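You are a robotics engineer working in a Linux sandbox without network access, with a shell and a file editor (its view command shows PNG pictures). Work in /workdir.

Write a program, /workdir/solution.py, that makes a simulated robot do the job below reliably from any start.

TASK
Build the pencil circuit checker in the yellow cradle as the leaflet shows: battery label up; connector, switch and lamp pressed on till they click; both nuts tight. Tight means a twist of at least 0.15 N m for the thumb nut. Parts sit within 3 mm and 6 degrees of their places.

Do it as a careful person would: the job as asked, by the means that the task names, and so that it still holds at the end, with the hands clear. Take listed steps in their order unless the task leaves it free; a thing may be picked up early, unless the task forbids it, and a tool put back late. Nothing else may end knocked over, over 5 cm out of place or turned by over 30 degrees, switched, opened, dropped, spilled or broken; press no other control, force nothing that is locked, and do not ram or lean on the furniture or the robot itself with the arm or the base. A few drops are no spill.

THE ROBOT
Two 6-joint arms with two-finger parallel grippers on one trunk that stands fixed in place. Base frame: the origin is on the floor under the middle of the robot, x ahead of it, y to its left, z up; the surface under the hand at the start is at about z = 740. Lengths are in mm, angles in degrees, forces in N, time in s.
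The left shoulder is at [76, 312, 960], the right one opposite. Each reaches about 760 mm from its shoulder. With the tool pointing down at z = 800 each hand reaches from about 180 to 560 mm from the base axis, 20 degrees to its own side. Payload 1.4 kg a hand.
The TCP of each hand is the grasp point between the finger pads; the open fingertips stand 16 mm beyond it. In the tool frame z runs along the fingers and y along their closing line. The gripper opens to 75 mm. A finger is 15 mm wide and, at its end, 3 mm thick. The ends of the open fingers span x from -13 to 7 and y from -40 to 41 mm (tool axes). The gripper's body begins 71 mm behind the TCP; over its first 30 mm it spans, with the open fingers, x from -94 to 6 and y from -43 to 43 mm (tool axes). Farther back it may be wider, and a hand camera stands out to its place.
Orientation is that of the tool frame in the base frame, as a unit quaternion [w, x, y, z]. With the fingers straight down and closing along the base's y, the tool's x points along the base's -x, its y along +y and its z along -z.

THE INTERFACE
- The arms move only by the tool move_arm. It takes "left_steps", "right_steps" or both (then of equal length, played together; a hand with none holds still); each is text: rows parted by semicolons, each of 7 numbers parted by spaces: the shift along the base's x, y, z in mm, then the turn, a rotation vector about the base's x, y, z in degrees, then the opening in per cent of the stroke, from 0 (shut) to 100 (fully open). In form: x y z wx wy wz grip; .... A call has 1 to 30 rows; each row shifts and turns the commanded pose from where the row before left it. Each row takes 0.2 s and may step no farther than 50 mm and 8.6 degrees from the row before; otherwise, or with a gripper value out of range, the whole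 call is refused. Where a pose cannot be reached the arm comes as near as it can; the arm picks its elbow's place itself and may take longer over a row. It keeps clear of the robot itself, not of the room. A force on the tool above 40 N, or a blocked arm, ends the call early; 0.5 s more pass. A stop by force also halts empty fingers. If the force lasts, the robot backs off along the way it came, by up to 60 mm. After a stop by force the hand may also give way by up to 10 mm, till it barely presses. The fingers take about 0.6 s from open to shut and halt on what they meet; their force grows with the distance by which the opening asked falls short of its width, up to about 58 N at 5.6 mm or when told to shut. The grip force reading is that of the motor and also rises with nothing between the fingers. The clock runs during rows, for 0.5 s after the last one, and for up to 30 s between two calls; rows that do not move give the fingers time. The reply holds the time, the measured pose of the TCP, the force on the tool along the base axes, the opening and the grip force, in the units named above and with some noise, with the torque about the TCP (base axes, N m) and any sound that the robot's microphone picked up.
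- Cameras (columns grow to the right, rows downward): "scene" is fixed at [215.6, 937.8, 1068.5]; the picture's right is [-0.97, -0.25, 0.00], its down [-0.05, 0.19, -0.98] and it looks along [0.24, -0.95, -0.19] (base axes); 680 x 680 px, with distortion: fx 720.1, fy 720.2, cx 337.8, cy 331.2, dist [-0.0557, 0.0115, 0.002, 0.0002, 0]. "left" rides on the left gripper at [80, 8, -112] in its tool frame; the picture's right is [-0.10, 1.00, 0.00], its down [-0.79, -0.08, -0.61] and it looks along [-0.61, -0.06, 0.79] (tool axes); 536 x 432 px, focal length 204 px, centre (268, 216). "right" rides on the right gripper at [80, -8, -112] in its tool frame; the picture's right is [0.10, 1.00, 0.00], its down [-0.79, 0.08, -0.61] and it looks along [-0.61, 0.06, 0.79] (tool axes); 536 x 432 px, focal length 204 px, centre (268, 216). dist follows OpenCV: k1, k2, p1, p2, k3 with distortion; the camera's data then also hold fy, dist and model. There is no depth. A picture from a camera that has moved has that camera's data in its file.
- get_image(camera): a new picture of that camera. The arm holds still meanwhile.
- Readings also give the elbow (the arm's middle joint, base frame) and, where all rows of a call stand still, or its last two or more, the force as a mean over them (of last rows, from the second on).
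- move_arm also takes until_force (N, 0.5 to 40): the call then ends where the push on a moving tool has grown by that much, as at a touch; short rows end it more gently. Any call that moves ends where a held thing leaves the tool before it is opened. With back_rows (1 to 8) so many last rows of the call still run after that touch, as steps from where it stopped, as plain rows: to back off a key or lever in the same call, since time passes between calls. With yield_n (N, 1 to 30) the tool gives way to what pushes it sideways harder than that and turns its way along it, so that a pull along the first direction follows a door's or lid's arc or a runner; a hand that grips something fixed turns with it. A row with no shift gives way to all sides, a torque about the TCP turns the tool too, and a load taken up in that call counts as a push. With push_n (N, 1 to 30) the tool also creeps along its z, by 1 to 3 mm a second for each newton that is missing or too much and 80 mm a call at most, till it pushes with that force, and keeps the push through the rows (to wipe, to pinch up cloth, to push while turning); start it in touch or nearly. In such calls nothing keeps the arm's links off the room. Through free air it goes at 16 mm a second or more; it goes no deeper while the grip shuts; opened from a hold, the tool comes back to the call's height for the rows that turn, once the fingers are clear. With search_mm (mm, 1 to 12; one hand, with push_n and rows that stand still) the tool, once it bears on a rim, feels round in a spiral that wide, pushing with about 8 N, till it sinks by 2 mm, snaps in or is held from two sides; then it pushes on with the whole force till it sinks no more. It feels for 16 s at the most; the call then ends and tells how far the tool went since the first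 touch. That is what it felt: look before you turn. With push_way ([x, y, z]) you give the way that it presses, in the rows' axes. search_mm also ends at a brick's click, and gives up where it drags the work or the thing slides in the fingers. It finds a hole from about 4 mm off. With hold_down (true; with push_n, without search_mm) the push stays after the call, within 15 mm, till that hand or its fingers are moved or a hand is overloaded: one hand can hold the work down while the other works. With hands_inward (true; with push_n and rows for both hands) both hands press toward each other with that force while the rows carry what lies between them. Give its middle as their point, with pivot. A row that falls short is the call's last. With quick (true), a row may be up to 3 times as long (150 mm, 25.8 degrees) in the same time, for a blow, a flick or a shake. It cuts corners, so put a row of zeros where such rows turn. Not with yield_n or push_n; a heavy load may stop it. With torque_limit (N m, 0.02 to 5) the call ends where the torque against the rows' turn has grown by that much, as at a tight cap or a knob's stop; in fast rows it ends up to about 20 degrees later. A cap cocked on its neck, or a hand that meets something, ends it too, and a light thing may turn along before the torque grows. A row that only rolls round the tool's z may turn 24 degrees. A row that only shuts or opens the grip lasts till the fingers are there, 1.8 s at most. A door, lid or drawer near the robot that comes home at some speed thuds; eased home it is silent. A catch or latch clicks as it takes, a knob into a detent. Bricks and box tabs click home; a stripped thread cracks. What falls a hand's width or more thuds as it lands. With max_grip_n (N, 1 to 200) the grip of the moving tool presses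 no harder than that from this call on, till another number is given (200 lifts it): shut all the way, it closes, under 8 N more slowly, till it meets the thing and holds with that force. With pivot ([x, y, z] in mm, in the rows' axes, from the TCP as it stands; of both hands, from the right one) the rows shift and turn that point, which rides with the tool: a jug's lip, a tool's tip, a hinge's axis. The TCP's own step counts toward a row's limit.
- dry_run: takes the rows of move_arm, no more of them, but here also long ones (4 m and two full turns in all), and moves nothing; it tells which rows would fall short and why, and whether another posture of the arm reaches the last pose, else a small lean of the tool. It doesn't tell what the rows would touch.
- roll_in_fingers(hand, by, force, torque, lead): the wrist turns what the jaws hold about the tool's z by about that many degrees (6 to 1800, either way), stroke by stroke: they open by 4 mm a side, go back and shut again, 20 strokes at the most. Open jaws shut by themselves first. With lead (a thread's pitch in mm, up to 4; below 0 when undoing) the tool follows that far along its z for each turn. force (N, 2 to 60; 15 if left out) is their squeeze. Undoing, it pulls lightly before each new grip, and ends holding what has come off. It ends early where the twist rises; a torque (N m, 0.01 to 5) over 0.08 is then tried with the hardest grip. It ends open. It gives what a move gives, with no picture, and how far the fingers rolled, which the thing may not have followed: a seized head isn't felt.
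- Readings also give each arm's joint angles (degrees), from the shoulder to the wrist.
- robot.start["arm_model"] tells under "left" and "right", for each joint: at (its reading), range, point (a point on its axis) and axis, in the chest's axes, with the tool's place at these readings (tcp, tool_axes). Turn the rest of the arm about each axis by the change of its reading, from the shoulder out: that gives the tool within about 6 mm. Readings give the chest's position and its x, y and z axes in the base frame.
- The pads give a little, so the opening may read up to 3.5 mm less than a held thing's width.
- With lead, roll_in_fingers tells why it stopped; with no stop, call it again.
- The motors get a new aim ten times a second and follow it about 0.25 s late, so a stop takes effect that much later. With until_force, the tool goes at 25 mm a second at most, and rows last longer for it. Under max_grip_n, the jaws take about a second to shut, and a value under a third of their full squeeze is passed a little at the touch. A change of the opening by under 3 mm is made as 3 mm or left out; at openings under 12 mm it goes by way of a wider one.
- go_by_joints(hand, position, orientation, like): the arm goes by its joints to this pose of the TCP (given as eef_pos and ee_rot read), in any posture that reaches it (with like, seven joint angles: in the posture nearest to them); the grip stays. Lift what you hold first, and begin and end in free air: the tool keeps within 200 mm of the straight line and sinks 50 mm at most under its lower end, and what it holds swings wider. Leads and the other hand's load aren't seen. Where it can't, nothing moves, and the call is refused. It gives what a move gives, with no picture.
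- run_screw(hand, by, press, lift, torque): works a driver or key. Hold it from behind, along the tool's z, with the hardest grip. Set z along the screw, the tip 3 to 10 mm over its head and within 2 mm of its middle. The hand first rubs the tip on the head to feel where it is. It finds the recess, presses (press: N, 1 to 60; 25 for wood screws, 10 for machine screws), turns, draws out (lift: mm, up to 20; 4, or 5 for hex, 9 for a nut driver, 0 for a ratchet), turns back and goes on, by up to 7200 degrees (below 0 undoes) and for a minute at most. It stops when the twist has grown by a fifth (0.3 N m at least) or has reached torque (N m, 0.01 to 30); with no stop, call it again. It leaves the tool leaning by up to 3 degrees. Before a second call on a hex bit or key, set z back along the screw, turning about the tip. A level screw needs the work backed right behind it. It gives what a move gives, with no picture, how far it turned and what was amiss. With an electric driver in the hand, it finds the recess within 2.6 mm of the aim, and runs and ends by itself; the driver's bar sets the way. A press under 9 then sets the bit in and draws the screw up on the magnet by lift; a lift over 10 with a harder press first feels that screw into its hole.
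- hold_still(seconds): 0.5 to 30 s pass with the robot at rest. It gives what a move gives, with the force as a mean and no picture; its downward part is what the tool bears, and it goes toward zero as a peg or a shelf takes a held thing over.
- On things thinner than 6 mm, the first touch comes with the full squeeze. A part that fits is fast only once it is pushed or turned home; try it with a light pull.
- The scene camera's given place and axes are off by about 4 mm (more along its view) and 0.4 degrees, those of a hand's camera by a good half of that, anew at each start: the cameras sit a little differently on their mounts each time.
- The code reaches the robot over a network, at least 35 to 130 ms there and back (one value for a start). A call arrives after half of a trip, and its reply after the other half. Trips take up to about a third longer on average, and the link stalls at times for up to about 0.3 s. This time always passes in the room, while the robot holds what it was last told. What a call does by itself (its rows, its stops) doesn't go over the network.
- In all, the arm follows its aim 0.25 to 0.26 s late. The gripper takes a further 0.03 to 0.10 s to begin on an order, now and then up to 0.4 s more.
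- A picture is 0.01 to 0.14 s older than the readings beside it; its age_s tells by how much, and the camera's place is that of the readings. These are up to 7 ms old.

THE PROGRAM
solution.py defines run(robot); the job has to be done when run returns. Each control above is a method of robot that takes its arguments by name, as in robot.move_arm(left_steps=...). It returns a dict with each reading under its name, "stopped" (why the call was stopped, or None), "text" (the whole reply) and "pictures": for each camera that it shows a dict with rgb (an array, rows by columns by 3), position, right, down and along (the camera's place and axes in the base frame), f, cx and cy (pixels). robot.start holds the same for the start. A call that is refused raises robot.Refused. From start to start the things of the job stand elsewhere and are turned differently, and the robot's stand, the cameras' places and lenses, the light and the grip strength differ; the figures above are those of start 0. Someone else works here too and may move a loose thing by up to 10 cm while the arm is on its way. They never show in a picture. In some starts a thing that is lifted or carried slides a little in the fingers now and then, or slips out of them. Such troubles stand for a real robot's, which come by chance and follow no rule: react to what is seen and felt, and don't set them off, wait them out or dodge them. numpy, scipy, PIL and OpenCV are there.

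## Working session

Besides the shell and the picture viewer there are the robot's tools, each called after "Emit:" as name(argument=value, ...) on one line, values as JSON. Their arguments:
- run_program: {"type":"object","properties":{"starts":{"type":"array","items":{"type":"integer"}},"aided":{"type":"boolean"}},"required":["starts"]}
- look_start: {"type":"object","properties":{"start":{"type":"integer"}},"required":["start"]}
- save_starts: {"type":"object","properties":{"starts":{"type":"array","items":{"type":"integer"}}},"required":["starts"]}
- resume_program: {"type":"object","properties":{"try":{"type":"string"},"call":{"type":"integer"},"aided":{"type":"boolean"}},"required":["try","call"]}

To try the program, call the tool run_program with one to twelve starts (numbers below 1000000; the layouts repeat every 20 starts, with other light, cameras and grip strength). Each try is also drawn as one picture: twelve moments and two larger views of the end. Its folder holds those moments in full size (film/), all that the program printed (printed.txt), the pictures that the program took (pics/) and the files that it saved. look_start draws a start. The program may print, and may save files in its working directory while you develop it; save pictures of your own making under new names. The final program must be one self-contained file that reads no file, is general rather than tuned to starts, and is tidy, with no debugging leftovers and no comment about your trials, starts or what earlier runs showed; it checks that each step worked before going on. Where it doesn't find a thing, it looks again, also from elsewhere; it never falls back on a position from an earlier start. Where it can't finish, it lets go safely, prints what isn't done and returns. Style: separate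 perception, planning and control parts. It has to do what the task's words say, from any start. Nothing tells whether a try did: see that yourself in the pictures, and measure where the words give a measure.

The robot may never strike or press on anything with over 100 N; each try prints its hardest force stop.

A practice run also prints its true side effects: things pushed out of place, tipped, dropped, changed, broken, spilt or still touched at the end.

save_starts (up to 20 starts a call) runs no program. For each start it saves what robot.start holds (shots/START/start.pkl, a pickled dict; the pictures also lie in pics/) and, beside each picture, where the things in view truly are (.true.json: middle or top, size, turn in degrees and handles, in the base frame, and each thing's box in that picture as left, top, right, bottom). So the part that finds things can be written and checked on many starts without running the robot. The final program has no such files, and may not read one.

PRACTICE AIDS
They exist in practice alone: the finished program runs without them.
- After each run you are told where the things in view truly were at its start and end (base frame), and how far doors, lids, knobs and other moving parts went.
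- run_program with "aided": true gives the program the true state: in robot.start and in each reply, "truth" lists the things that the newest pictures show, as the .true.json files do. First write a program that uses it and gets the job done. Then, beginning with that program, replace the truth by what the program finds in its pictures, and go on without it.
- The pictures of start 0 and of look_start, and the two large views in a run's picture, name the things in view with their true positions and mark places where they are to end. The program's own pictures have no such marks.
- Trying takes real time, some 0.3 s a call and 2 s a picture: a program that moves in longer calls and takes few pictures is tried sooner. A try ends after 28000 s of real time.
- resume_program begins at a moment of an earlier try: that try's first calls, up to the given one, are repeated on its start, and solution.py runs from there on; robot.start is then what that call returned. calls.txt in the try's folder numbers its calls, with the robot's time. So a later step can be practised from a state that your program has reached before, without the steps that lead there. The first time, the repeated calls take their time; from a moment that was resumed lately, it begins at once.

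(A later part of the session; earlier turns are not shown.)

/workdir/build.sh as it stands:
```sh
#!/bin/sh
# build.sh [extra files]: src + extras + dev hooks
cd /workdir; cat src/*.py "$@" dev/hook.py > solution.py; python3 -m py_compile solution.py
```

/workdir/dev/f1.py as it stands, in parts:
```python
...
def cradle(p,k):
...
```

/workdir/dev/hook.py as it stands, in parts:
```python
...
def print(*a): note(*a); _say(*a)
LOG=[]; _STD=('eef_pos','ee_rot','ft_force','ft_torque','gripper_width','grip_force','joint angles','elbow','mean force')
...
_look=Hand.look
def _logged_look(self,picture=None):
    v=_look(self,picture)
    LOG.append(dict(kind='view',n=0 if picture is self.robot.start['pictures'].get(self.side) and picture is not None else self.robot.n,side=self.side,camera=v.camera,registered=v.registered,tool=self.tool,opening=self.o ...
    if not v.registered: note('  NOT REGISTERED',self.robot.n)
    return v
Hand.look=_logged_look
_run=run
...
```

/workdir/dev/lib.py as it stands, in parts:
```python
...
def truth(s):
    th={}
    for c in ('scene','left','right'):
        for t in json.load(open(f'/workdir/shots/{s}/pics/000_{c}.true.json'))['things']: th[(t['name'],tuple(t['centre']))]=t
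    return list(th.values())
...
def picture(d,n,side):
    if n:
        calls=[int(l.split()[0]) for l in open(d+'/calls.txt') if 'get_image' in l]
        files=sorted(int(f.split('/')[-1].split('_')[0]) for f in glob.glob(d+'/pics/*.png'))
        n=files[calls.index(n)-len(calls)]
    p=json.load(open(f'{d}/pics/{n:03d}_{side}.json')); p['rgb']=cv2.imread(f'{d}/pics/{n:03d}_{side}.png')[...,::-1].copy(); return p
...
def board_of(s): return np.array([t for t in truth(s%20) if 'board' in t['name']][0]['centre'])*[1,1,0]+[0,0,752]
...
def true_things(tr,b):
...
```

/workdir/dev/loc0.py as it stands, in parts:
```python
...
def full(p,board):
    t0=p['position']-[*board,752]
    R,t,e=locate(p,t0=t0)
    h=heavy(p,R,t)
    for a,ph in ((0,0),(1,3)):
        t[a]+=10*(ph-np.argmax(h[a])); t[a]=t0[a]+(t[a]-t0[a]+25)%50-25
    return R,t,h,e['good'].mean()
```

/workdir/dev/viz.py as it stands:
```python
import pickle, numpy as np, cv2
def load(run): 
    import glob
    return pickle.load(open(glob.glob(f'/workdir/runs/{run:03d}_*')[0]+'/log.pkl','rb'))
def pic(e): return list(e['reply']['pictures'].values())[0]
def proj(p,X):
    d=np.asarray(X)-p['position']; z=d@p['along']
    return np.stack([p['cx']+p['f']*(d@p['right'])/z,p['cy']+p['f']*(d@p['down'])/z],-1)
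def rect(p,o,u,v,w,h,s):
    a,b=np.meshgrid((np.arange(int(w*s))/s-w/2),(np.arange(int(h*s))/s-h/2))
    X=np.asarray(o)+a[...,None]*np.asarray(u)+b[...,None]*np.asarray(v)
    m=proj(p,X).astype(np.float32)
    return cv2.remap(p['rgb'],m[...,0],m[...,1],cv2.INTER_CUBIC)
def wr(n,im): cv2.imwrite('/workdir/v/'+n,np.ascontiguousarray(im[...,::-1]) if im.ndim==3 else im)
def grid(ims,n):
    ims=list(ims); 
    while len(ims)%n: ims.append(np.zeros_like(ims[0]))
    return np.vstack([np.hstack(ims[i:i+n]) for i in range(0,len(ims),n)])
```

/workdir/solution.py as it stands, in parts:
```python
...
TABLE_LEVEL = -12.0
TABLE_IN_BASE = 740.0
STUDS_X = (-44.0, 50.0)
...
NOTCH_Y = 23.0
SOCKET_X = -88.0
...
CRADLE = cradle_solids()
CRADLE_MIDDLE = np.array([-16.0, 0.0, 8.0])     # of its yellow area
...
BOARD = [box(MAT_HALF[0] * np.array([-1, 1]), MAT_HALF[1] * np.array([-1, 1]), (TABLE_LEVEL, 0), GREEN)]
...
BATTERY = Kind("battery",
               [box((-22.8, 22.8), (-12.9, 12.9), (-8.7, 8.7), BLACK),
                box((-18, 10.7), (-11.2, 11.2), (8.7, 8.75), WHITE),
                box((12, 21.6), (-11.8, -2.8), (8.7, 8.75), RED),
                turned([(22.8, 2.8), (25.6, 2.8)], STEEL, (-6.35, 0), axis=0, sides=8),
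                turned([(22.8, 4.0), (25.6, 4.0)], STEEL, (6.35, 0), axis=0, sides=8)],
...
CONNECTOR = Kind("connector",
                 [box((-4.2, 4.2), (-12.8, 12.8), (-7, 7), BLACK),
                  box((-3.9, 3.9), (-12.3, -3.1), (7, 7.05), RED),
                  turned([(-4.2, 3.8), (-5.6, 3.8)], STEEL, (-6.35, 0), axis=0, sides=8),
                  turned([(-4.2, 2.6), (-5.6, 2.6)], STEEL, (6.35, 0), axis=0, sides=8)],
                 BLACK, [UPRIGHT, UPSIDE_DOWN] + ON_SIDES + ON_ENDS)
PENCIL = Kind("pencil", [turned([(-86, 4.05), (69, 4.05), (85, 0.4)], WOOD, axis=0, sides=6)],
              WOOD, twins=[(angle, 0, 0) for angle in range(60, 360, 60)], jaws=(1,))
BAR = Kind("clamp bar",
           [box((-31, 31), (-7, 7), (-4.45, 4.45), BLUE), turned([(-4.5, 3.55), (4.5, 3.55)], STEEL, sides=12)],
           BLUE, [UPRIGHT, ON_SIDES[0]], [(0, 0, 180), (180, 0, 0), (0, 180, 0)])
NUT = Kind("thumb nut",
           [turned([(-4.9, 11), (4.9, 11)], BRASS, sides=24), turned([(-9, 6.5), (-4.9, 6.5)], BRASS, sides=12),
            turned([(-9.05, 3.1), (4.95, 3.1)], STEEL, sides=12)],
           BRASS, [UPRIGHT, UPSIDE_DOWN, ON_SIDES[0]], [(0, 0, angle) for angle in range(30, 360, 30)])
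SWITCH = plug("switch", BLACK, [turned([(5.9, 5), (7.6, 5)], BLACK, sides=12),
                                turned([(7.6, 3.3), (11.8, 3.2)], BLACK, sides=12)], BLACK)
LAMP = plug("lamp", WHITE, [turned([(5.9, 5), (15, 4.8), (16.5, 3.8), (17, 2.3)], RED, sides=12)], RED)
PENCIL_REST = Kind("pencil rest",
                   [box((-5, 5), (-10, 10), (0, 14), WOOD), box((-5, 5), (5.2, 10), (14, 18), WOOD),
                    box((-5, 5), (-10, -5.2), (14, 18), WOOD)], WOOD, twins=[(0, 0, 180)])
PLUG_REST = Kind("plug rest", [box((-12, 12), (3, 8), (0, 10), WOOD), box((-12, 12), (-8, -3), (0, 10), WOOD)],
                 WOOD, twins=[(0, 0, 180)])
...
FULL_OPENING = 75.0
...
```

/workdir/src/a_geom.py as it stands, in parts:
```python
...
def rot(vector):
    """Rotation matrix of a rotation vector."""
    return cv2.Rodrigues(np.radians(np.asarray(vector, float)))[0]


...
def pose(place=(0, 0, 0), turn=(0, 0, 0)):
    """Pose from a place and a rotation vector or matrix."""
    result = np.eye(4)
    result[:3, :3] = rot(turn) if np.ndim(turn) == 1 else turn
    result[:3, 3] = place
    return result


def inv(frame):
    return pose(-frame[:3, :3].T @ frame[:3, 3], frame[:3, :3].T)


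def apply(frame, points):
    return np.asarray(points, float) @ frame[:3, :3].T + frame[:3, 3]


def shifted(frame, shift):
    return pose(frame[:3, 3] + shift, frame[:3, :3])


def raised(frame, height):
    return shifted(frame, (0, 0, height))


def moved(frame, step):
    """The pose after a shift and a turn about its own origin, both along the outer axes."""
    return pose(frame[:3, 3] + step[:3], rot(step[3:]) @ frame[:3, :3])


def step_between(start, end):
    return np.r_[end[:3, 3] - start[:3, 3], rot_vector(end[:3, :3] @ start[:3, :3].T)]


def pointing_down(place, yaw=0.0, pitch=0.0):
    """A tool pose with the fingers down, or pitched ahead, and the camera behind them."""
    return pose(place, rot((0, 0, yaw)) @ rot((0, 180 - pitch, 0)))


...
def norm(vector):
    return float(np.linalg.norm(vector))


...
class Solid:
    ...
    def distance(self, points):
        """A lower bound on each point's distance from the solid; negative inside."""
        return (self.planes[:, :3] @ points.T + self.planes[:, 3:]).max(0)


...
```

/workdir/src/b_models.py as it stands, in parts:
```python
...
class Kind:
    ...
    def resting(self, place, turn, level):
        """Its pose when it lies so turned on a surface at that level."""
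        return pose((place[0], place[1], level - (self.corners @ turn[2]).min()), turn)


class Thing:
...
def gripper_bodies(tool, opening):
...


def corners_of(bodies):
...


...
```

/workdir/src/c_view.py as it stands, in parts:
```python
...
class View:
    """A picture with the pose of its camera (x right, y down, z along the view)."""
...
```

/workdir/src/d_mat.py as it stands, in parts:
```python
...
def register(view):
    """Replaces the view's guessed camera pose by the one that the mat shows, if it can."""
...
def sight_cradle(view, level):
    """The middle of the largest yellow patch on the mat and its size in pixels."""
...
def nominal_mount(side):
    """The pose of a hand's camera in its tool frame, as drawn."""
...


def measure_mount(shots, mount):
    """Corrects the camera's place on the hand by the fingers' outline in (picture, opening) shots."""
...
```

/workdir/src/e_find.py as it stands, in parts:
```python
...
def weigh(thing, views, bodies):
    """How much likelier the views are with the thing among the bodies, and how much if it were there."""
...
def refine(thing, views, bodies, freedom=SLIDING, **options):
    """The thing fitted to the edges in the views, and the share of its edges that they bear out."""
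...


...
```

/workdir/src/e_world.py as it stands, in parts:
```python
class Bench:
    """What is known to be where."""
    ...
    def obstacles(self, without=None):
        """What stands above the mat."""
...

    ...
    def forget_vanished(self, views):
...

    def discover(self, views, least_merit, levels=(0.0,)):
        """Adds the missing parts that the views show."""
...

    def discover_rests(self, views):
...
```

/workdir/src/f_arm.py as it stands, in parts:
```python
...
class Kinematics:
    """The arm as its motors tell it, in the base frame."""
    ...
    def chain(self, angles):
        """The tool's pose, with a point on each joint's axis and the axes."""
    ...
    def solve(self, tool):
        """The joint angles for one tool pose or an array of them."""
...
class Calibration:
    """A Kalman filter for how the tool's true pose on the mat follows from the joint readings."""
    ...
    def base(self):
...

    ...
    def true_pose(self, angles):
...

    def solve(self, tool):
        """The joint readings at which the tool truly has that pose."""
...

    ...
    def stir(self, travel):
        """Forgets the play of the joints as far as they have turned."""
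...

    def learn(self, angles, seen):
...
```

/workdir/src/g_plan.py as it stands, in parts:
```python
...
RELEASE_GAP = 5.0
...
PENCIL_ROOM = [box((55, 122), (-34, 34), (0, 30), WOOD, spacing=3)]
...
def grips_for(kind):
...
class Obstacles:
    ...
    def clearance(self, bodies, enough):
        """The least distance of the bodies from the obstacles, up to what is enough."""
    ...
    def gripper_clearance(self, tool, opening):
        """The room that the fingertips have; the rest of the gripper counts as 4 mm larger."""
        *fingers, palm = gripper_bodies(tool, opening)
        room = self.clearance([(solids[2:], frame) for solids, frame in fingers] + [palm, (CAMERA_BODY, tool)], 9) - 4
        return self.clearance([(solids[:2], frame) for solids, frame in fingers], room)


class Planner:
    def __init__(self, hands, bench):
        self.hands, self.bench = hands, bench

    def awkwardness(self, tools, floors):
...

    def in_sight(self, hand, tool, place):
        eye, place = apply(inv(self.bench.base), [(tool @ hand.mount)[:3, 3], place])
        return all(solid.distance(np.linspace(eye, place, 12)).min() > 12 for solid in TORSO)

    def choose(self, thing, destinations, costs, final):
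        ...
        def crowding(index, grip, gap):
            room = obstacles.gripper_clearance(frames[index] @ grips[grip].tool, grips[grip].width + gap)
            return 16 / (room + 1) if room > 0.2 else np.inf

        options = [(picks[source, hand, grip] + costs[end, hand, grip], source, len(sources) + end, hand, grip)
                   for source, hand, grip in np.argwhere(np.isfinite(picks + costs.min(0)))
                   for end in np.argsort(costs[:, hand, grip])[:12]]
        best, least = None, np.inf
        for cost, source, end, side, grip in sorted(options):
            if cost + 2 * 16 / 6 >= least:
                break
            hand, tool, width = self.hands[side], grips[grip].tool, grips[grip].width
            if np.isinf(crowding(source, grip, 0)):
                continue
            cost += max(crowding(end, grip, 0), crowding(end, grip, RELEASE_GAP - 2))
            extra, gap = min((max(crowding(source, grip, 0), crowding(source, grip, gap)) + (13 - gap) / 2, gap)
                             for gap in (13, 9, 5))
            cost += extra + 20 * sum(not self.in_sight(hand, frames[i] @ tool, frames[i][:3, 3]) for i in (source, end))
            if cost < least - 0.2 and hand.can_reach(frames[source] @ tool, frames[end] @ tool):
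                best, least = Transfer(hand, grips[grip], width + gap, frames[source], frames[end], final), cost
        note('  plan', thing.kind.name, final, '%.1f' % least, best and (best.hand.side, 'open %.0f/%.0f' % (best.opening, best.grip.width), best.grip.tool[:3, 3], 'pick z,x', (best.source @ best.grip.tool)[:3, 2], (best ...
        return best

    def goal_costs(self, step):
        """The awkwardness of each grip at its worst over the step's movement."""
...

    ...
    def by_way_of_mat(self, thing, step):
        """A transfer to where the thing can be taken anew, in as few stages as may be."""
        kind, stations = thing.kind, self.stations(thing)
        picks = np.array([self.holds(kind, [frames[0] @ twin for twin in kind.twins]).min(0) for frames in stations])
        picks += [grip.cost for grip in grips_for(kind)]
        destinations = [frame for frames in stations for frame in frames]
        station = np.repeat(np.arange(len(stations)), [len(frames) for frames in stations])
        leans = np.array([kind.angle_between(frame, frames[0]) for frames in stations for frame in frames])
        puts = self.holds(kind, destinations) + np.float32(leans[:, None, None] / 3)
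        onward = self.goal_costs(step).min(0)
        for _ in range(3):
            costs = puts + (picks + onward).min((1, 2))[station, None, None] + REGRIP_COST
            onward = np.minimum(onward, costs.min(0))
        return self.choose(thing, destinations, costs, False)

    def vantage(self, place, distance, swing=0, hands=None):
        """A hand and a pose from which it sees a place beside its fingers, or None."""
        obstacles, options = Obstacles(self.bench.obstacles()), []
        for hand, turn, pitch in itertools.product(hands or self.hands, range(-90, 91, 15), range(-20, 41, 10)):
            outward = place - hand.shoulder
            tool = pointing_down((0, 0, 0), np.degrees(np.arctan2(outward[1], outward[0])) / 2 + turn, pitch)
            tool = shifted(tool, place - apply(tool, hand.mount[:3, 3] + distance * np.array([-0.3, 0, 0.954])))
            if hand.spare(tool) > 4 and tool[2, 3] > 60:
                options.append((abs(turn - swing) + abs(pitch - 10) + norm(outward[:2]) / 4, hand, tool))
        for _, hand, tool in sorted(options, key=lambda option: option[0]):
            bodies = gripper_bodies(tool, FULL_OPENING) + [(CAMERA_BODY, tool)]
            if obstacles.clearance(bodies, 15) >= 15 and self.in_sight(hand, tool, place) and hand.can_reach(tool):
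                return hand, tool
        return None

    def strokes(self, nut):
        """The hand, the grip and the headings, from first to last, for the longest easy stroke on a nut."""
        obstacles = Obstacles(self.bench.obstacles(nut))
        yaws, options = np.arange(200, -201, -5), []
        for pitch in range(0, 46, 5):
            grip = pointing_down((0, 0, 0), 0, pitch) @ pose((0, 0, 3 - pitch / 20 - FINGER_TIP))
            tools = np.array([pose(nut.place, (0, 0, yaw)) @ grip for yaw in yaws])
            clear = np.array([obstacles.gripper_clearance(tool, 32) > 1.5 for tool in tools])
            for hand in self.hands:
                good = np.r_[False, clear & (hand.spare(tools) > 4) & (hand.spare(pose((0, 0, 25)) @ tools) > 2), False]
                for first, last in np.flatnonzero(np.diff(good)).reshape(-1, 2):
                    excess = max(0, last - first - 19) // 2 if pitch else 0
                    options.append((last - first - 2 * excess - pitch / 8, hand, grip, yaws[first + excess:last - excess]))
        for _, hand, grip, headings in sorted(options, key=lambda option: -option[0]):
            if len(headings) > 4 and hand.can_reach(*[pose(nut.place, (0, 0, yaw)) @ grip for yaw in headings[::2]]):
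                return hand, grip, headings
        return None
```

```bash
cd /workdir && python3 - <<'E'
s=open('src/g_plan.py').read()
s=s.replace(" and hand.can_reach(frames[source] @ tool, frames[end] @ tool):",":")
s=s.replace('''            cost += extra + 20 * sum(not self.in_sight(hand, frames[i] @ tool, frames[i][:3, 3]) for i in (source, end))
''','''            cost += extra + sum(self.misgiving(hand, frames[i] @ tool, frames[i][:3, 3]) for i in (source, end))
''')
s=s.replace(" and self.in_sight(hand, tool, place) and hand.can_reach(tool):"," and not self.misgiving(hand, tool, place):")
s=s.replace('''        for _, hand, grip, headings in sorted(options, key=lambda option: -option[0]):
            if len(headings) > 4 and hand.can_reach(*[pose(nut.place, (0, 0, yaw)) @ grip for yaw in headings[::2]]):
                return hand, grip, headings
        return None
''','''        return max(options, key=lambda option: option[0])[1:] if options else None
''')
s=s.replace('''    def in_sight(self, hand, tool, place):
        eye, place = apply(inv(self.bench.base), [(tool @ hand.mount)[:3, 3], place])
        return all(solid.distance(np.linspace(eye, place, 12)).min() > 12 for solid in TORSO)
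''','''    def misgiving(self, hand, tool, place):
        """A cost for a pose from which the robot's body hides the place, or which has failed before."""
        sightline = np.linspace(*apply(inv(self.bench.base), [(tool @ hand.mount)[:3, 3], place]), 12)
        blind = any(solid.distance(sightline).min() < 12 for solid in TORSO)
        return 20 * blind + 8 * sum(norm(step_between(tool, failed)) < 20 for failed in hand.failures)
''')
open('src/g_plan.py','w').write(s)
E
cat > src/h_hand.py <<'E'

# ======================================================================================
# Control: one hand
# ======================================================================================

TRAVEL_LEVEL = 58.0
JOINT_STIFFNESS = np.radians([150, 350, 300, 20, 14, 10]) * 1000     # N mm per degree
JOINT_SLACK = np.array([0.6, 0.3, 0.3, 1.0, 1.0, 1.0])               # what takes up play and friction
STILL = np.zeros(6)


class Trouble(Exception):
    """A step did not go as it should."""


class Hand:
    """Moves one arm in terms of the true pose of its tool, which it keeps track of.

    tool: the true pose.  reading: the pose that the motors tell, in the base frame.
    aim: the reading that the arm would settle at if nothing held it back.
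    held: the thing in the fingers, in the tool's frame.
    """

    def __init__(self, robot, side):
        self.robot, self.side = robot, side
        self.kinematics = Kinematics(robot.start, side)
        self.calibration = Calibration(self.kinematics, pose((0, 0, TABLE_LEVEL - TABLE_IN_BASE)))
        self.mount = nominal_mount(side)
        self.angles = np.zeros(6)
        self.held, self.touching, self.parked = None, False, False
        self.failures, self.heard = [], ""
        self._read(robot.start)
        self.aim, self.asked_opening = self.reading, self.opening

    def _read(self, reply):
        self.reply = reply
        self.opening = reply[self.side + "_gripper_width"]
        self.force = np.array(reply.get(self.side + "_mean force", reply[self.side + "_ft_force"]))
        self.torque = np.array(reply[self.side + "_ft_torque"])
        turn = Rotation.from_quat(np.roll(reply[self.side + "_ee_rot"], -1)).as_matrix()
        self._follow_reading(pose(reply[self.side + "_eef_pos"], turn))

    def _follow_reading(self, reading):
        angles = self.kinematics.solve(reading)
        self.calibration.stir(angles - self.angles)
        self.reading, self.angles, self.tool = reading, angles, self.calibration.true_pose(angles)

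    @property
    def shoulder(self):
        return apply(self.calibration.base, self.kinematics.points[0])

    def spare(self, tools):
        return self.calibration.spare(tools)

    def photograph(self):
        return self.robot.get_image(camera=self.side)["pictures"][self.side]

    def look(self):
        """A view from the hand's camera, which also tells where the tool truly is."""
        view = View(self.photograph())
        self._follow_reading(view.told @ inv(nominal_mount(self.side)))
        view.camera = self.tool @ self.mount
        register(view)
        if view.registered:
            self.tool = view.camera @ inv(self.mount)
            if not self.touching:
                self.calibration.learn(self.angles, self.tool)
        view.screens = gripper_bodies(self.tool, self.opening)
        return view

    def send(self, steps, openings=None, touching=False, **options):
        """Runs rows of steps in the base frame and returns why they were stopped, if they were."""
        openings = np.broadcast_to(self.asked_opening if openings is None else openings, len(steps))
        rows = [" ".join(f"{value:.3f}" for value in (*step, np.clip(opening / FULL_OPENING, 0, 1) * 100))
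                for step, opening in zip(steps, openings)]
        for first in range(0, len(rows), 30):
            self._read(self.robot.move_arm(**{self.side + "_steps": "; ".join(rows[first:first + 30])}, **options))
            self.heard += self.reply["text"]
            if self.reply["stopped"]:
                break
        self.asked_opening, self.touching = openings[-1], touching
        self.aim = functools.reduce(moved, steps, self.aim) if touching and not self.reply["stopped"] else self.reading
        return self.reply["stopped"]

    def steps_through(self, postures, pace, turn=8.4):
        """The rows that lead through sets of joint angles."""
        readings = [self.aim] + [self.kinematics.chain(angles)[0] for angles in postures]
        steps = []
        for before, after in zip(readings, readings[1:]):
            step = step_between(before, after)
            count = int(max(norm(step[:3]) / pace, norm(step[3:]) / turn)) + 1
            steps += [step / count] * count
        return steps

    def move(self, *tools, opening=None, pace=8.0, **options):
        return self.send(self.steps_through(map(self.calibration.solve, tools), pace) + [STILL], opening, **options)

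    def approach(self, target):
        """Comes down to a pose near by, each joint from the same side as ever, so that it lands alike."""
        angles = self.calibration.solve(target)
        above = self.calibration.solve(raised(target, 5)) - angles
        back = np.where(above < -0.02, -1, 1) * np.maximum(np.abs(above), JOINT_SLACK)
        return self.send(self.steps_through([angles + share * back for share in (1, 1, 0.6, 0.3, 0.1, 0, 0)], 12.0))

    def travel(self, target, opening=None):
        """Goes up, across and down to a pose, and sets the opening once it is up."""
        swing = self.calibration.solve(target) - self.angles
        way = target[:3, 3] - self.tool[:3, 3]
        outline = np.vstack([GRIPPER_CORNERS, corners_of([self.held.body] if self.held else gripper_bodies(pose(), 75))])
        count = int(max(norm(way) / 30, np.abs(swing).max() / 5.5)) + 2
        path = []
        for share in (1 - np.cos(np.linspace(0, np.pi, count))) / 2:
            turn = self.calibration.true_pose(self.angles + share * swing)[:3, :3]
            waypoint = pose(self.tool[:3, 3] + share * way, turn)
            path.append(raised(waypoint, max(0.0, TRAVEL_LEVEL - apply(waypoint, outline)[:, 2].min())))
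        rise = path[0][2, 3] - self.tool[2, 3]
        ascent = [raised(self.tool, height) for height in (2, 6, 14, 26, 40) if height < rise] + path[:int(rise > 10)]
        descent = path[-1:] * int(path[-1][2, 3] > target[2, 3] + 5) + [target, target]
        steps = self.steps_through(map(self.calibration.solve, ascent + path + descent), pace=48.0)
        openings = np.full(len(steps), self.asked_opening if opening is None else opening)
        openings[:len(ascent)] = self.asked_opening
        self.parked = False
        return self.send(steps, openings)

    def park(self):
        if not self.parked:
            self.travel(self.calibration.base @ pointing_down((260, 430 if self.side == "left" else -430, 960)))
            self.parked = True

    def set_opening(self, opening, pace=FULL_OPENING, **options):
        count = max(1, int(abs(opening - self.asked_opening) / pace))
        openings = np.r_[np.linspace(self.asked_opening, opening, count + 1)[1:], opening]
        self.send([STILL] * (count + 1), openings, self.touching, **options)

    def lean(self, target, force):
        """Winds up the soft joints so that the tool, held at a pose, pushes with a force."""
        angles = self.calibration.solve(target)
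        reading, points, axes = self.kinematics.chain(angles)
        tips = apply(reading, (0, 0, FINGER_TIP - 3))
        windup = np.cross(axes, tips - points) @ force / JOINT_STIFFNESS
        return self.send(self.steps_through([angles + windup], 5.0) + [STILL] * 2, touching=True)

E
cat > src/i_job.py <<'E'

# ======================================================================================
# Control: the job
# ======================================================================================


class Step:
    """A part's place in the cradle and its way there.

    entry: how far above its place the part is free of the cradle.
    run_up: how far ahead of its place it is lowered, to be pushed home from there.
    """

    def __init__(self, name, kind, goal, entry, run_up=0.0):
        self.name, self.kind, self.goal, self.entry, self.run_up = name, kind, goal, entry, run_up

    def ways(self):
        """For each way in which the part may go in, poses that it passes."""
        if self.kind is NUT:
            return [[self.goal @ pose(turn=(0, 0, yaw - turn)) for turn in (0, 30, 60)] for yaw in range(0, 90, 15)]
        return [[self.goal, shifted(self.goal, (self.run_up, 0, 0))]]


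def leaflet(cradle):
    near, far = STUDS_X
    steps = [("battery", BATTERY, (-2.4, 0, 13.7), 0, 9),
             ("connector", CONNECTOR, (26.5, 0, 13.7), 0, 20, 5.5),
             ("right pencil", PENCIL, (30.6, -NOTCH_Y, 19), 0, 6.5),
             ("left pencil", PENCIL, (30.6, NOTCH_Y, 19), 0, 6.5),
             ("far clamp bar", BAR, (far, 0, 27), 90, 19.5),
             ("near clamp bar", BAR, (near, 0, 27), 90, 19.5),
             ("far thumb nut", NUT, (far, 0, 40.5), 0, 10.5),
             ("near thumb nut", NUT, (near, 0, 40.5), 0, 10.5),
             ("switch", SWITCH, (SOCKET_X, 15, 20), 90, 8),
             ("lamp", LAMP, (SOCKET_X, -15, 20), 90, 8)]
    return [Step(name, kind, cradle @ pose(place, (0, 0, yaw)), *way) for name, kind, place, yaw, *way in steps]


class Job:
    def __init__(self, robot):
        self.robot = robot
        self.hands = [Hand(robot, side) for side in ("left", "right")]
        self.bench = Bench()
        self.planner = Planner(self.hands, self.bench)

    def make_way_for(self, hand):
        for other in self.hands:
            if other is not hand:
                other.park()

    def look_at(self, place, distance, swing=0, hands=None):
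        """A list of one view of the place, or of none if no hand can get one."""
        vantage = self.planner.vantage(np.array(place, float), distance, swing, hands)
        if vantage is None:
            return []
        hand, tool = vantage
        self.make_way_for(hand)
        hand.travel(tool, FULL_OPENING)
        return [hand.look()]

    def get_bearings(self, hand, middle):
        """Ties a hand's readings to the mat, given roughly where the cradle is in the base frame."""
        self.make_way_for(hand)
        for back, height in ((50, 105), (80, 130), (20, 90)):
            hand.calibration = Calibration(hand.kinematics, pose(CRADLE_MIDDLE - middle))
            hand.tool = hand.calibration.true_pose(hand.angles)
            self.bench.base = hand.calibration.base
            ahead = max(CRADLE_MIDDLE[0] - back, self.bench.base[0, 3] + 290)
            hand.travel(pointing_down((ahead, 0, height), -hand.shoulder[1] / 15, 5), FULL_OPENING)
            shots = [(hand.photograph(), hand.opening)]
            hand.set_opening(30)
            shots.append((hand.photograph(), hand.opening))
            hand.mount = measure_mount(shots, nominal_mount(hand.side))
            view = View(shots[0][0], hand.tool @ hand.mount)
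            register(view)
            view.screens = gripper_bodies(view.camera @ inv(hand.mount), FULL_OPENING)
            shifts = [(x, y, 0) for x in range(-100, 101, 50) for y in range(-100, 101, 50)]
            (gain, due), shift = max((weigh(Thing(CRADLE, pose(shift)), [view], [(BOARD, pose(shift))]), shift)
                                     for shift in shifts)
            note('bearings', hand.side, view.registered, gain, due, shift, hand.mount[:3, 3])  #D
            if view.registered and gain > 0.6 * due > 0:
                tool = shifted(view.camera, -np.array(shift)) @ inv(hand.mount)
                hand.calibration.learn(hand.angles, tool)
                hand.tool, self.bench.base = tool, hand.calibration.base
                return apply(inv(self.bench.base), CRADLE_MIDDLE) * (1, 1, 0) + middle * (0, 0, 1)
        raise Trouble("the cradle and the mat could not be made out")

    def glimpse_cradle(self):
        level = TABLE_IN_BASE - TABLE_LEVEL
        sightings = [sight_cradle(View(self.robot.start["pictures"][camera]), level) for camera in ("left", "right")]
        middle, _ = max(sightings, key=lambda sighting: sighting[1])
        if middle is None:
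            middle, _ = sight_cradle(View(self.robot.start["pictures"]["scene"]), level)
        if middle is None:
            raise Trouble("no yellow cradle is in sight")
        return middle

    def sweep(self, hand, swing=0):
        """Views of the half of the board on a hand's side."""
        side = np.sign(hand.shoulder[1])
        places = [(-70, 30), (-70, 160), (-70, 280), (85, 280), (85, 160), (85, 30)]
        return [view for x, y in places for view in self.look_at((x, side * y, 0), 225, swing, [hand])]

    def survey(self):
        middle, views = self.glimpse_cradle(), []
        for hand in reversed(self.hands):
            middle = self.get_bearings(hand, middle)
            views += self.sweep(hand)
        self.bench.discover(views, 1.05)
        self.bench.discover_rests(views)

    def search(self, kind, near=()):
        """Looks for a missing part: at the places given first, then all over the board."""
        for swing, least_merit in ((25, 1.05), (-25, 0.9)):
            for place in near:
                views = self.look_at(place, 200, swing) + self.look_at(place, 200, -swing / 2)
                self.bench.forget_vanished(views)
                self.bench.discover(views, least_merit)
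                if any(thing.kind is kind for thing in self.bench.loose):
                    return
            for hand in sorted(self.hands, key=lambda hand: hand.parked):
                views = self.sweep(hand, swing)
                self.bench.forget_vanished(views)
                self.bench.discover(views, least_merit)
                if any(thing.kind is kind for thing in self.bench.loose):
                    return
        raise Trouble(f"no {kind.name} is to be found")

    def recheck(self, thing, view):
        """Brings a loose thing's pose up to date; it is trouble if it is not where it was."""
        scenery = self.bench.scenery(thing)
        seen, support = refine(thing, [view], scenery)
        gain, due = weigh(seen, [view], scenery)
        note('   recheck', step_between(thing.frame, seen.frame)[[0, 1, 5]], '%.2f %.2f %.0f' % (support, gain / (due + 1), due))  #D
        if gain / (due + 100) + support < 1.0:
            self.bench.loose.remove(thing)
            self.bench.discover([view], 1.15)
            raise Trouble(f"the {thing.kind.name} is not where it was")
        thing.frame = seen.frame

    def pick(self, thing, transfer):
        hand, grip = transfer.hand, transfer.grip
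        thing.frame = transfer.source
        self.make_way_for(hand)
        above = corners_of([thing.body])[:, 2].max() - thing.place[2] + 9
        hand.travel(raised(thing.frame @ grip.tool, above + 18), transfer.opening)
        self.recheck(thing, hand.look())
        hand.approach(raised(thing.frame @ grip.tool, above))
        self.recheck(thing, hand.look())
        for _ in range(3):
            hand.move(thing.frame @ grip.tool)
            self.recheck(thing, hand.look())
            miss = step_between(hand.tool, thing.frame @ grip.tool)
            note('   at grip', miss)  #D
            if norm(miss[:3]) < 1.2:
                break
        hand.touching = True
        hand.set_opening(max(grip.width - 8, 0), pace=3, max_grip_n=200)
        view = hand.look()
        self.bench.loose.remove(thing)
        if not -4.5 < hand.opening - grip.width < 2:
            raise Trouble(f"the fingers missed the {thing.kind.name}")
        seen, support = refine(thing, [view], self.bench.scenery())
        hand.held = Thing(thing.kind, inv(hand.tool) @ seen.frame)
        note('   gripped', step_between(inv(grip.tool), hand.held.frame), '%.2f' % support, 'moved', step_between(thing.frame, seen.frame)[[0, 1, 5]])  #D

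    def watch(self, hand):
        """The pose of the thing in a hand, from a new picture."""
        view = hand.look()
        thing = Thing(hand.held.kind, hand.tool @ hand.held.frame)
        axes = hand.tool[:3, :3]
        freedom = np.zeros((6, 5))
        freedom[:3, 0], freedom[:3, 1], freedom[3:, 2:] = (0, 0, 2), 0.5 * axes[:, 1], axes * (0.5, 2, 1)
        seen, support = refine(thing, [view], self.bench.scenery(), freedom)
        gain, due = weigh(seen, [view], self.bench.scenery())
        note('   watch', seen.place, 'in hand', step_between(hand.held.frame, inv(hand.tool) @ seen.frame), '%.2f %.2f' % (support, gain / (due + 1)))  #D
        hand.held.frame = inv(hand.tool) @ seen.frame
        return seen.frame

    def carry(self, hand, target):
        opening = hand.opening
        hand.travel(target @ inv(hand.held.frame))
        if hand.opening < opening - 2.5:
            raise Trouble(f"the {hand.held.kind.name} slipped out of the fingers")
        self.watch(hand)

    def line_up(self, hand, target):
        for attempt in range(6):
            hand.approach(target @ inv(hand.held.frame))
            miss = step_between(self.watch(hand), target)
            note('   line up', miss)  #D
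            if norm(miss[:2]) < 0.35 + 0.08 * attempt and abs(miss[2]) < 1.5 and norm(miss[3:]) < 1.5:
                return

    def lower(self, hand, target):
        hand.move(target @ inv(hand.held.frame), pace=3.0, touching=True)
        miss = step_between(self.watch(hand), target)
        note('   lowered', miss)  #D
        return miss

    def press(self, hand, goal, way):
        way, bias, hand.heard = np.array(way, float), np.zeros(6), ""
        target = goal @ inv(hand.held.frame)
        for force in (4, 8, 12, 16, 20, 24, 28, 32):
            stopped = hand.lean(moved(target, bias), force * way)
            hand.look()
            miss = step_between(hand.tool @ hand.held.frame, goal)
            note('   press', force, miss)  #D
            if stopped or "click" in hand.heard:
                break
            miss[:3] -= way * (miss[:3] @ way)
            bias += 0.6 * miss
        hand.move(shifted(target, way * ((hand.tool - target)[:3, 3] @ way)), touching=True)
        self.watch(hand)
        return "click" in hand.heard

    def let_go(self, hand, grip):
        hand.set_opening(grip.width + RELEASE_GAP, pace=3)
        hand.held = None

    def fit(self, step, transfer):
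        hand, goal = transfer.hand, transfer.destination
        start = shifted(goal, (step.run_up, 0, 0))
        self.carry(hand, raised(start, step.entry + 12))
        self.line_up(hand, raised(start, step.entry + 2.5))
        self.lower(hand, raised(start, step.entry - 3))
        if step.kind is CONNECTOR:
            self.lower(hand, raised(start, 4))
            self.lower(hand, start)
            self.press(hand, goal, (-1, 0, 0))
        elif step.kind is NUT:
            hand._read(self.robot.roll_in_fingers(hand=hand.side, by=1800, lead=1, torque=0.22))
            for _ in range(3):
                hand.look()
                note(hand.tool[:3, 3])
                hand._read(self.robot.roll_in_fingers(hand=hand.side, by=1800, lead=1, torque=0.22))
            hand.aim, hand.asked_opening = hand.reading, hand.opening
        elif step.kind in (SWITCH, LAMP):
            self.press(hand, goal, (0, 0, -1))
        else:
            self.lower(hand, raised(start, -1))
        self.let_go(hand, transfer.grip)
        hand.move(raised(hand.tool, 30))
        seen, support = refine(Thing(step.kind, goal), [hand.look()], self.bench.scenery())
        note('  FITTED', step.name, step_between(goal, seen.frame), '%.2f' % support)  #D
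        self.bench.fitted.append(seen)

    def lay_down(self, transfer):
        hand, kind = transfer.hand, transfer.hand.held.kind
        self.carry(hand, raised(transfer.destination, 20))
        self.line_up(hand, raised(transfer.destination, 10))
        self.lower(hand, transfer.destination)
        self.let_go(hand, transfer.grip)
        hand.move(raised(hand.tool, 30))
        self.bench.discover(self.look_at(transfer.destination[:3, 3], 190, hands=[hand]), 1.05)

    def clear_room(self, steps):
        """Moves the parts away that the pencils would come to lie over."""
        room = Obstacles([(PENCIL_ROOM, self.bench.cradle)])
        for thing in list(self.bench.loose):
            if thing.kind is not PENCIL and room.clearance([thing.body], 1) < 1:
                transfer = self.planner.by_way_of_mat(thing, next(step for step in steps if step.kind is thing.kind))
                self.pick(thing, transfer)
                self.lay_down(transfer)

    def advance(self, step):
        if not any(thing.kind is step.kind for thing in self.bench.loose):
            self.search(step.kind)
        things = [thing for thing in self.bench.loose if thing.kind is step.kind]
        for plan, thing in itertools.product((self.planner.straight_in, self.planner.by_way_of_mat), things):
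            transfer = plan(thing, step)
            if transfer:
                self.pick(thing, transfer)
                if transfer.final:
                    self.fit(step, transfer)
                else:
                    self.lay_down(transfer)
                return transfer.final
        raise Trouble(f"no hand can take the {step.kind.name}")

    def recover(self):
        for hand in self.hands:
            if not hand.parked:
                hand.set_opening(hand.opening + 8)
                hand.held = None
                hand.travel(raised(hand.tool, 30))

    def build(self):
        self.survey()
        steps = leaflet(self.bench.cradle)
        for step in steps:
            note('STEP', step.name)  #D
            for _ in range(6):
                try:
                    if step.kind is PENCIL:
                        self.clear_room(steps)
                    if self.advance(step):
                        break
                except Trouble as trouble:
                    print(f"{step.name}: {trouble}")
                    self.recover()
        self.make_way_for(None)


def run(robot):
    Job(robot).build()
E
python3 - <<'E'
s=open('/workdir/dev/hook.py').read()
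a=s.index("def _logged_look"); b=s.index("Hand.look=_logged")
s=s[:a]+'''def _logged_look(self):
    before=self.tool; v=_look(self)
    LOG.append(dict(kind='view',n=self.robot.n,side=self.side,camera=v.camera,registered=v.registered,tool=self.tool,opening=self.opening,truth=self.robot.truth,angles=self.angles,held=self.held and (self.held.kind.name,self.held.frame)))
    e=step_between(before,self.tool)
    note('  #%d look'%self.robot.n,self.tool[:3,3].round(1),'off',e.round(1),'' if v.registered else 'NOT REGISTERED')
    return v
'''+s[b:]
open('/workdir/dev/hook.py','w').write(s)
E
cat > dev/t9.py <<'E'
exec(open('dev/lib.py').read())
note=print
class R: pass
def mkjob(s):
    r=R(); r.start=start(s); j=Job(r); b=board_of(s)
    for h in j.hands: h.calibration=Calibration(h.kinematics,pose(-b))
    j.bench.base=pose(-b); j.bench.loose=[Thing(k,f) for k,f in true_things(truth(s),b)]
    for t in j.bench.loose:
        if t.kind is PENCIL: t.frame=pose(t.place)
    j.bench.rests=[Thing(PENCIL_REST,pose((x,y,0))) for x in (-55,45) for y in (125,175)]+[Thing(PLUG_REST,pose((x,-250,0),(0,0,90))) for x in (-45,55)]
    if s==9: j.bench.loose.append(Thing(BAR,BAR.resting((-168.4,39),rot((0,0,91))@rot((90,0,0)),-12)))
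    if s==15: j.bench.loose.append(Thing(SWITCH,SWITCH.resting((3.8,-356.6),rot((0,0,-20))@rot((90,0,0)),-12)))
    if s==3: j.bench.loose.append(Thing(SWITCH,SWITCH.resting((172,-259),rot((0,0,-50))@rot((0,90,0)),-12)))
    return j
if __name__=='__main__':
  if len(sys.argv)>2: note=lambda *a:None
  for s in map(int,sys.argv[1:]):
    j=mkjob(s); steps=leaflet(pose()); out=[]; t0=time.time()
    def settle(t,tr):
        turn=max([l@tw[:3,:3] for l in t.kind.lies for tw in t.kind.twins],key=lambda l:np.sum(l*tr.destination[:3,:3]))
        t.frame=t.kind.resting(tr.destination[:3,3],turn,2*(t.kind in (SWITCH,LAMP) and turn[2,2]>.9))
    def show(t,tr): out.append('%s%s:%s%.0f/%.0f'%('' if tr.final else '*',t.kind.name[:3],tr.hand.side[0],*[np.degrees(np.arccos(min(1,-(f@tr.grip.tool)[2,2]))) for f in (tr.source,tr.destination)]))
    for st in steps:
        if st.kind is PENCIL:
            room=Obstacles([(PENCIL_ROOM,pose())])
            for t in j.bench.loose:
                if room.clearance([t.body],1)<1:
                    tr=j.planner.by_way_of_mat(t,next(x for x in steps if x.kind is t.kind)); show(t,tr); settle(t,tr)
        for i in range(4):
            things=[t for t in j.bench.loose if t.kind is st.kind]; tr=None
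            for plan,t in itertools.product((j.planner.straight_in,j.planner.by_way_of_mat),things):
                tr=plan(t,st)
                if tr: break
            if not tr: out.append('FAIL '+st.name+str(len(things))); break
            show(t,tr)
            if tr.final:
                j.bench.loose.remove(t); t.frame=tr.destination; j.bench.fitted.append(t)
                if st.kind is NUT: h,g,y=j.planner.strokes(t); out.append('(%s%.0f:%d..%d)'%(h.side[0],np.degrees(np.arccos(-g[2,2])),y[0],y[-1]))
                break
            settle(t,tr)
    print(s,'%.0fs'%(time.time()-t0),*out)
E
export OMP_NUM_THREADS=1; python3 dev/t9.py 1
```

```text
  plan battery True 24.3 ('left', 'open 39/26', array([-3.68,  0.  , 13.72]), 'pick z,x', array([ 0.26,  0.  , -0.97]), array([-0.97,  0.  , -0.26]), 'put', array([-2.4,  0. , 13.7]), array([0., 0., 1.]), array([ 0.26,  0.  , -0.97]), array([-0.97,  0.  , -0.26]))
  plan connector True 33.3 ('left', 'open 39/26', array([-4.86,  0.  , 11.73]), 'pick z,x', array([ 0.38,  0.  , -0.92]), array([-0.92,  0.  , -0.38]), 'put', array([26.5,  0. , 13.7]), array([0., 0., 1.]), array([ 0.38,  0.  , -0.92]), array([-0.92,  0.  , -0.38]))
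  plan clamp bar False 66.6 ('right', 'open 75/62', array([ 0.  ,  6.01, 14.5 ]), 'pick z,x', array([ 0.37,  0.09, -0.92]), array([-0.9 , -0.22, -0.38]), 'put', array([  30. , -150. ,    4.5]), array([0., 0., 1.]), array([ 0.37,  0.1 , -0.92]), array([-0.89, -0.24, -0.38]))
  plan pencil True 30.2 ('left', 'open 21/8', array([-4.86,  0.  , 11.73]), 'pick z,x', array([ 0.38,  0.  , -0.92]), array([-0.92,  0.  , -0.38]), 'put', array([ 30.6, -23. ,  19. ]), array([0., 0., 1.]), array([ 0.38,  0.  , -0.92]), array([-0.92,  0.  , -0.38]))
  plan pencil True 25.8 ('left', 'open 21/8', array([-3.29,  0.  , 12.27]), 'pick z,x', array([ 0.26,  0.  , -0.97]), array([-0.97,  0.  , -0.26]), 'put', array([30.6, 23. , 19. ]), array([0., 0., 1.]), array([ 0.26,  0.  , -0.97]), array([-0.97,  0.  , -0.26]))
  plan clamp bar True 21.5 ('right', 'open 75/62', array([ 0.  ,  1.85, 14.08]), 'pick z,x', array([ 0.13,  0.03, -0.99]), array([-0.96, -0.26, -0.13]), 'put', array([50.,  0., 27.]), array([0., 0., 1.]), array([ 0.13, -0.  , -0.99]), array([-0.99,  0.  , -0.13]))
  plan clamp bar True 26.1 ('left', 'open 27/14', array([18.85,  0.  , 14.08]), 'pick z,x', array([ 0.13,  0.02, -0.99]), array([-0.98, -0.17, -0.13]), 'put', array([-44.,   0.,  27.]), array([0., 0., 1.]), array([-0.  , -0.13, -0.99]), array([ 0.  ,  0.99, -0.13]))
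  plan thumb nut True 30.3 ('left', 'open 35/22', array([ 0.  ,  6.35, 11.  ]), 'pick z,x', array([ 0.45, -0.23, -0.87]), array([-0.77,  0.39, -0.5 ]), 'put', array([50. ,  0. , 40.5]), array([0., 0., 1.]), array([ 0.48, -0.13, -0.87]), array([-0.84,  0.22, -0.5 ]))
  plan thumb nut True 13.1 ('right', 'open 35/22', array([-0. ,  0. , 12.7]), 'pick z,x', array([ 0., -0., -1.]), array([-0.5 ,  0.87, -0.  ]), 'put', array([-44. ,   0. ,  40.5]), array([0., 0., 1.]), array([ 0.,  0., -1.]), array([-1.,  0., -0.]))
  plan switch True 18.5 ('right', 'open 29/16', array([-1.85,  0.  , 14.08]), 'pick z,x', array([ 0.1 , -0.09, -0.99]), array([-0.73,  0.68, -0.13]), 'put', array([-88.,  15.,  20.]), array([0., 0., 1.]), array([ 0.  ,  0.13, -0.99]), array([-0.  , -0.99, -0.13]))
  plan lamp True 13.4 ('right', 'open 29/16', array([-0. ,  0. , 12.7]), 'pick z,x', array([ 0., -0., -1.]), array([-0.97,  0.22, -0.  ]), 'put', array([-88., -15.,  20.]), array([0., 0., 1.]), array([ 0.,  0., -1.]), array([-0., -1., -0.]))
1 6s bat:l15/15 con:l23/23 *cla:r23/23 pen:l23/23 pen:l15/15 cla:r8/8 cla:l7/7 thu:l30/30 (r10:80..-15) thu:r0/0 (r0:155..-80) swi:r8/8 lam:r0/0
```

```bash
cd /workdir && export OMP_NUM_THREADS=1; (python3 dev/t9.py 0 2 3 4 5 6 7 8 9 10 > /tmp/o0 2>&1 & python3 dev/t9.py 11 12 13 14 15 16 17 18 19 > /tmp/o1 2>&1; wait); cat /tmp/o0 /tmp/o1
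```

```text
0 2s bat:l23/23 con:l23/23 pen:l23/23 pen:l23/23 cla:l38/38 cla:r30/30 thu:l30/30 (l30:20..-70) thu:l23/23 (l10:15..-80) swi:r23/22 lam:r15/15
2 8s bat:l15/15 con:l23/23 *cla:r38/38 *cla:l30/30 pen:l23/23 pen:l15/15 cla:r15/15 cla:l8/8 thu:r30/30 (l25:15..-80) thu:r8/7 (l10:10..-85) swi:r30/30 lam:r8/8
3 2s bat:l30/30 con:l38/38 pen:r23/23 pen:r23/23 cla:r22/22 cla:r0/0 thu:r15/15 (r10:70..-25) thu:r0/0 (r0:145..-90) *swi:r45/45 swi:r38/52 lam:r0/0
4 4s bat:l23/23 con:l30/30 *cla:r22/22 pen:r23/23 pen:r15/15 cla:r8/8 cla:r0/0 thu:r8/8 (r0:145..-90) thu:r0/0 (r0:150..-85) swi:r0/0 lam:r0/0
5 1s bat:l0/0 con:l0/0 pen:l8/8 pen:l0/0 cla:r8/8 cla:l0/0 thu:r8/8 (l0:-50..-155) thu:r0/0 (l0:70..-165) swi:r0/0 lam:r8/8
6 1s bat:l8/8 con:l15/15 pen:l15/15 pen:l8/8 cla:l30/30 cla:r15/15 thu:l15/15 (l10:10..-85) thu:r0/0 (l0:75..-160) swi:r0/0 lam:r0/0
7 4s bat:l15/15 con:l23/23 *thu:r23/23 pen:l23/23 pen:l15/15 cla:l22/22 cla:r0/0 thu:r15/15 (r10:80..-15) thu:r0/0 (r0:155..-80) swi:r0/0 lam:r0/0
8 4s bat:l0/0 con:l8/8 *cla:r0/0 pen:l15/15 pen:l8/8 cla:l22/22 cla:r0/0 thu:r0/0 (r0:150..-80) thu:r0/0 (l0:65..-170) swi:r0/0 lam:r22/22
9 15s bat:l0/0 con:l0/0 *cla:l15/15 pen:l8/8 pen:l0/0 cla:l8/8 *cla:l15/15 *cla:l0/0 *cla:l0/0 *cla:l0/0 thu:l8/8 (l0:-50..-155) thu:r0/0 (l0:70..-165) swi:r0/0 lam:r0/0
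10 1s bat:l0/0 con:l0/0 pen:l0/0 pen:l0/0 cla:l0/0 cla:l0/0 thu:l0/0 (l0:90..-145) thu:l0/0 (l0:85..-155) swi:r8/8 lam:r0/0
11 2s bat:l15/15 con:l23/23 pen:l23/23 pen:l15/15 cla:r8/8 cla:l15/15 thu:r30/30 (r10:80..-15) thu:r0/0 (r0:155..-80) swi:r0/0 lam:r0/0
12 5s bat:l0/0 con:l0/0 *cla:l0/0 pen:l0/0 pen:l0/0 cla:l0/0 cla:l0/0 thu:l7/7 (l0:80..-155) thu:r0/0 (l0:70..-165) swi:r8/8 lam:r23/23
13 1s bat:l0/0 con:l0/0 pen:l0/0 pen:l0/0 cla:r15/15 cla:l0/0 thu:l0/0 (l0:80..-155) thu:r8/8 (l0:70..-165) swi:r0/0 lam:r0/0
14 4s bat:l15/15 con:l23/23 *cla:l15/15 pen:l23/23 pen:l15/15 cla:l15/15 cla:r8/8 thu:l30/30 (l25:15..-80) thu:r7/7 (l10:10..-85) swi:r0/0 lam:r0/0
15 3s bat:l15/15 con:l23/23 pen:l23/23 pen:l15/15 cla:r15/15 cla:r0/0 thu:r23/23 (r10:80..-15) thu:r0/0 (r0:155..-80) *swi:r0/0 *swi:r30/37 swi:r0/0 lam:r0/0
16 1s bat:l15/15 con:l15/15 pen:r15/15 pen:r0/0 cla:r0/0 cla:r0/0 thu:r0/0 (r0:145..-90) thu:r0/0 (r0:155..-80) swi:r0/0 lam:r15/15
17 5s bat:l0/0 con:l8/8 *cla:r15/15 *cla:l15/15 pen:l15/15 pen:l8/8 cla:r0/0 cla:l0/0 thu:r0/0 (r0:150..-80) thu:r0/0 (l0:65..-170) swi:r0/0 lam:r8/8
18 3s bat:l8/8 con:l15/15 *cla:r23/23 pen:l15/15 pen:l8/8 cla:r15/15 cla:r0/0 thu:l15/15 (l10:10..-85) thu:r0/0 (l0:75..-160) swi:r0/0 lam:r8/8
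19 1s bat:l0/0 con:l8/8 pen:l15/15 pen:l8/8 cla:r0/0 cla:r15/15 thu:l15/15 (r0:150..-80) thu:r0/0 (l0:65..-170) swi:r0/0 lam:r0/0
```

```bash
cd /workdir && python3 - <<'E'
s=open('src/g_plan.py').read()
s=s.replace('''        return self.clearance([(solids[:2], frame) for solids, frame in fingers], room)
''','''        return self.clearance([(solids[:2], frame) for solids, frame in fingers], room)

    def crowding(self, tool, *openings):
        """A cost for how close the gripper comes to the obstacles; inf if it touches them."""
        room = min(self.gripper_clearance(tool, opening) for opening in openings)
        return 16 / (room + 1) - 16 / 6 if room > 0.2 else np.inf
''')
s=s.replace('''            room = obstacles.gripper_clearance(frames[index] @ grips[grip].tool, grips[grip].width + gap)
            return 16 / (room + 1) if room > 0.2 else np.inf
''','''            return obstacles.crowding(frames[index] @ grips[grip].tool, grips[grip].width + gap)
''')
s=s.replace("if cost + 2 * 16 / 6 >= least:","if cost >= least - 0.2:")
s=s.replace('''        onward = self.goal_costs(step).min(0)
''','''        onward, goals, obstacles = self.goal_costs(step), step.ways(), Obstacles(self.bench.obstacles(thing))
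        for way, side, index in np.argwhere(np.isfinite(onward)):
            goal, grip = goals[way][0], grips_for(kind)[index]
            onward[way, side, index] += (obstacles.crowding(goal @ grip.tool, grip.width + RELEASE_GAP - 2)
                                         + self.misgiving(self.hands[side], goal @ grip.tool, goal[:3, 3]))
        onward = onward.min(0)
''')
open('src/g_plan.py','w').write(s)
E
export OMP_NUM_THREADS=1; python3 dev/t9.py 9 3 15; ./build.sh
```

```text
9 10s bat:l0/0 con:l0/0 *cla:l15/15 pen:l8/8 pen:l0/0 cla:l8/8 *cla:l15/15 *cla:l30/37 cla:l0/0 thu:l8/8 (l0:-50..-155) thu:r0/0 (l0:70..-165) swi:r0/0 lam:r0/0
3 2s bat:l30/30 con:l38/38 pen:r23/23 pen:r23/23 cla:r22/22 cla:r0/0 thu:r15/15 (r10:70..-25) thu:r0/0 (r0:145..-90) *swi:r45/45 swi:r38/52 lam:r0/0
15 2s bat:l15/15 con:l23/23 pen:l23/23 pen:l15/15 cla:r15/15 cla:r0/0 thu:r23/23 (r10:80..-15) thu:r0/0 (r0:155..-80) *swi:r0/0 *swi:r30/37 swi:r0/0 lam:r0/0
```

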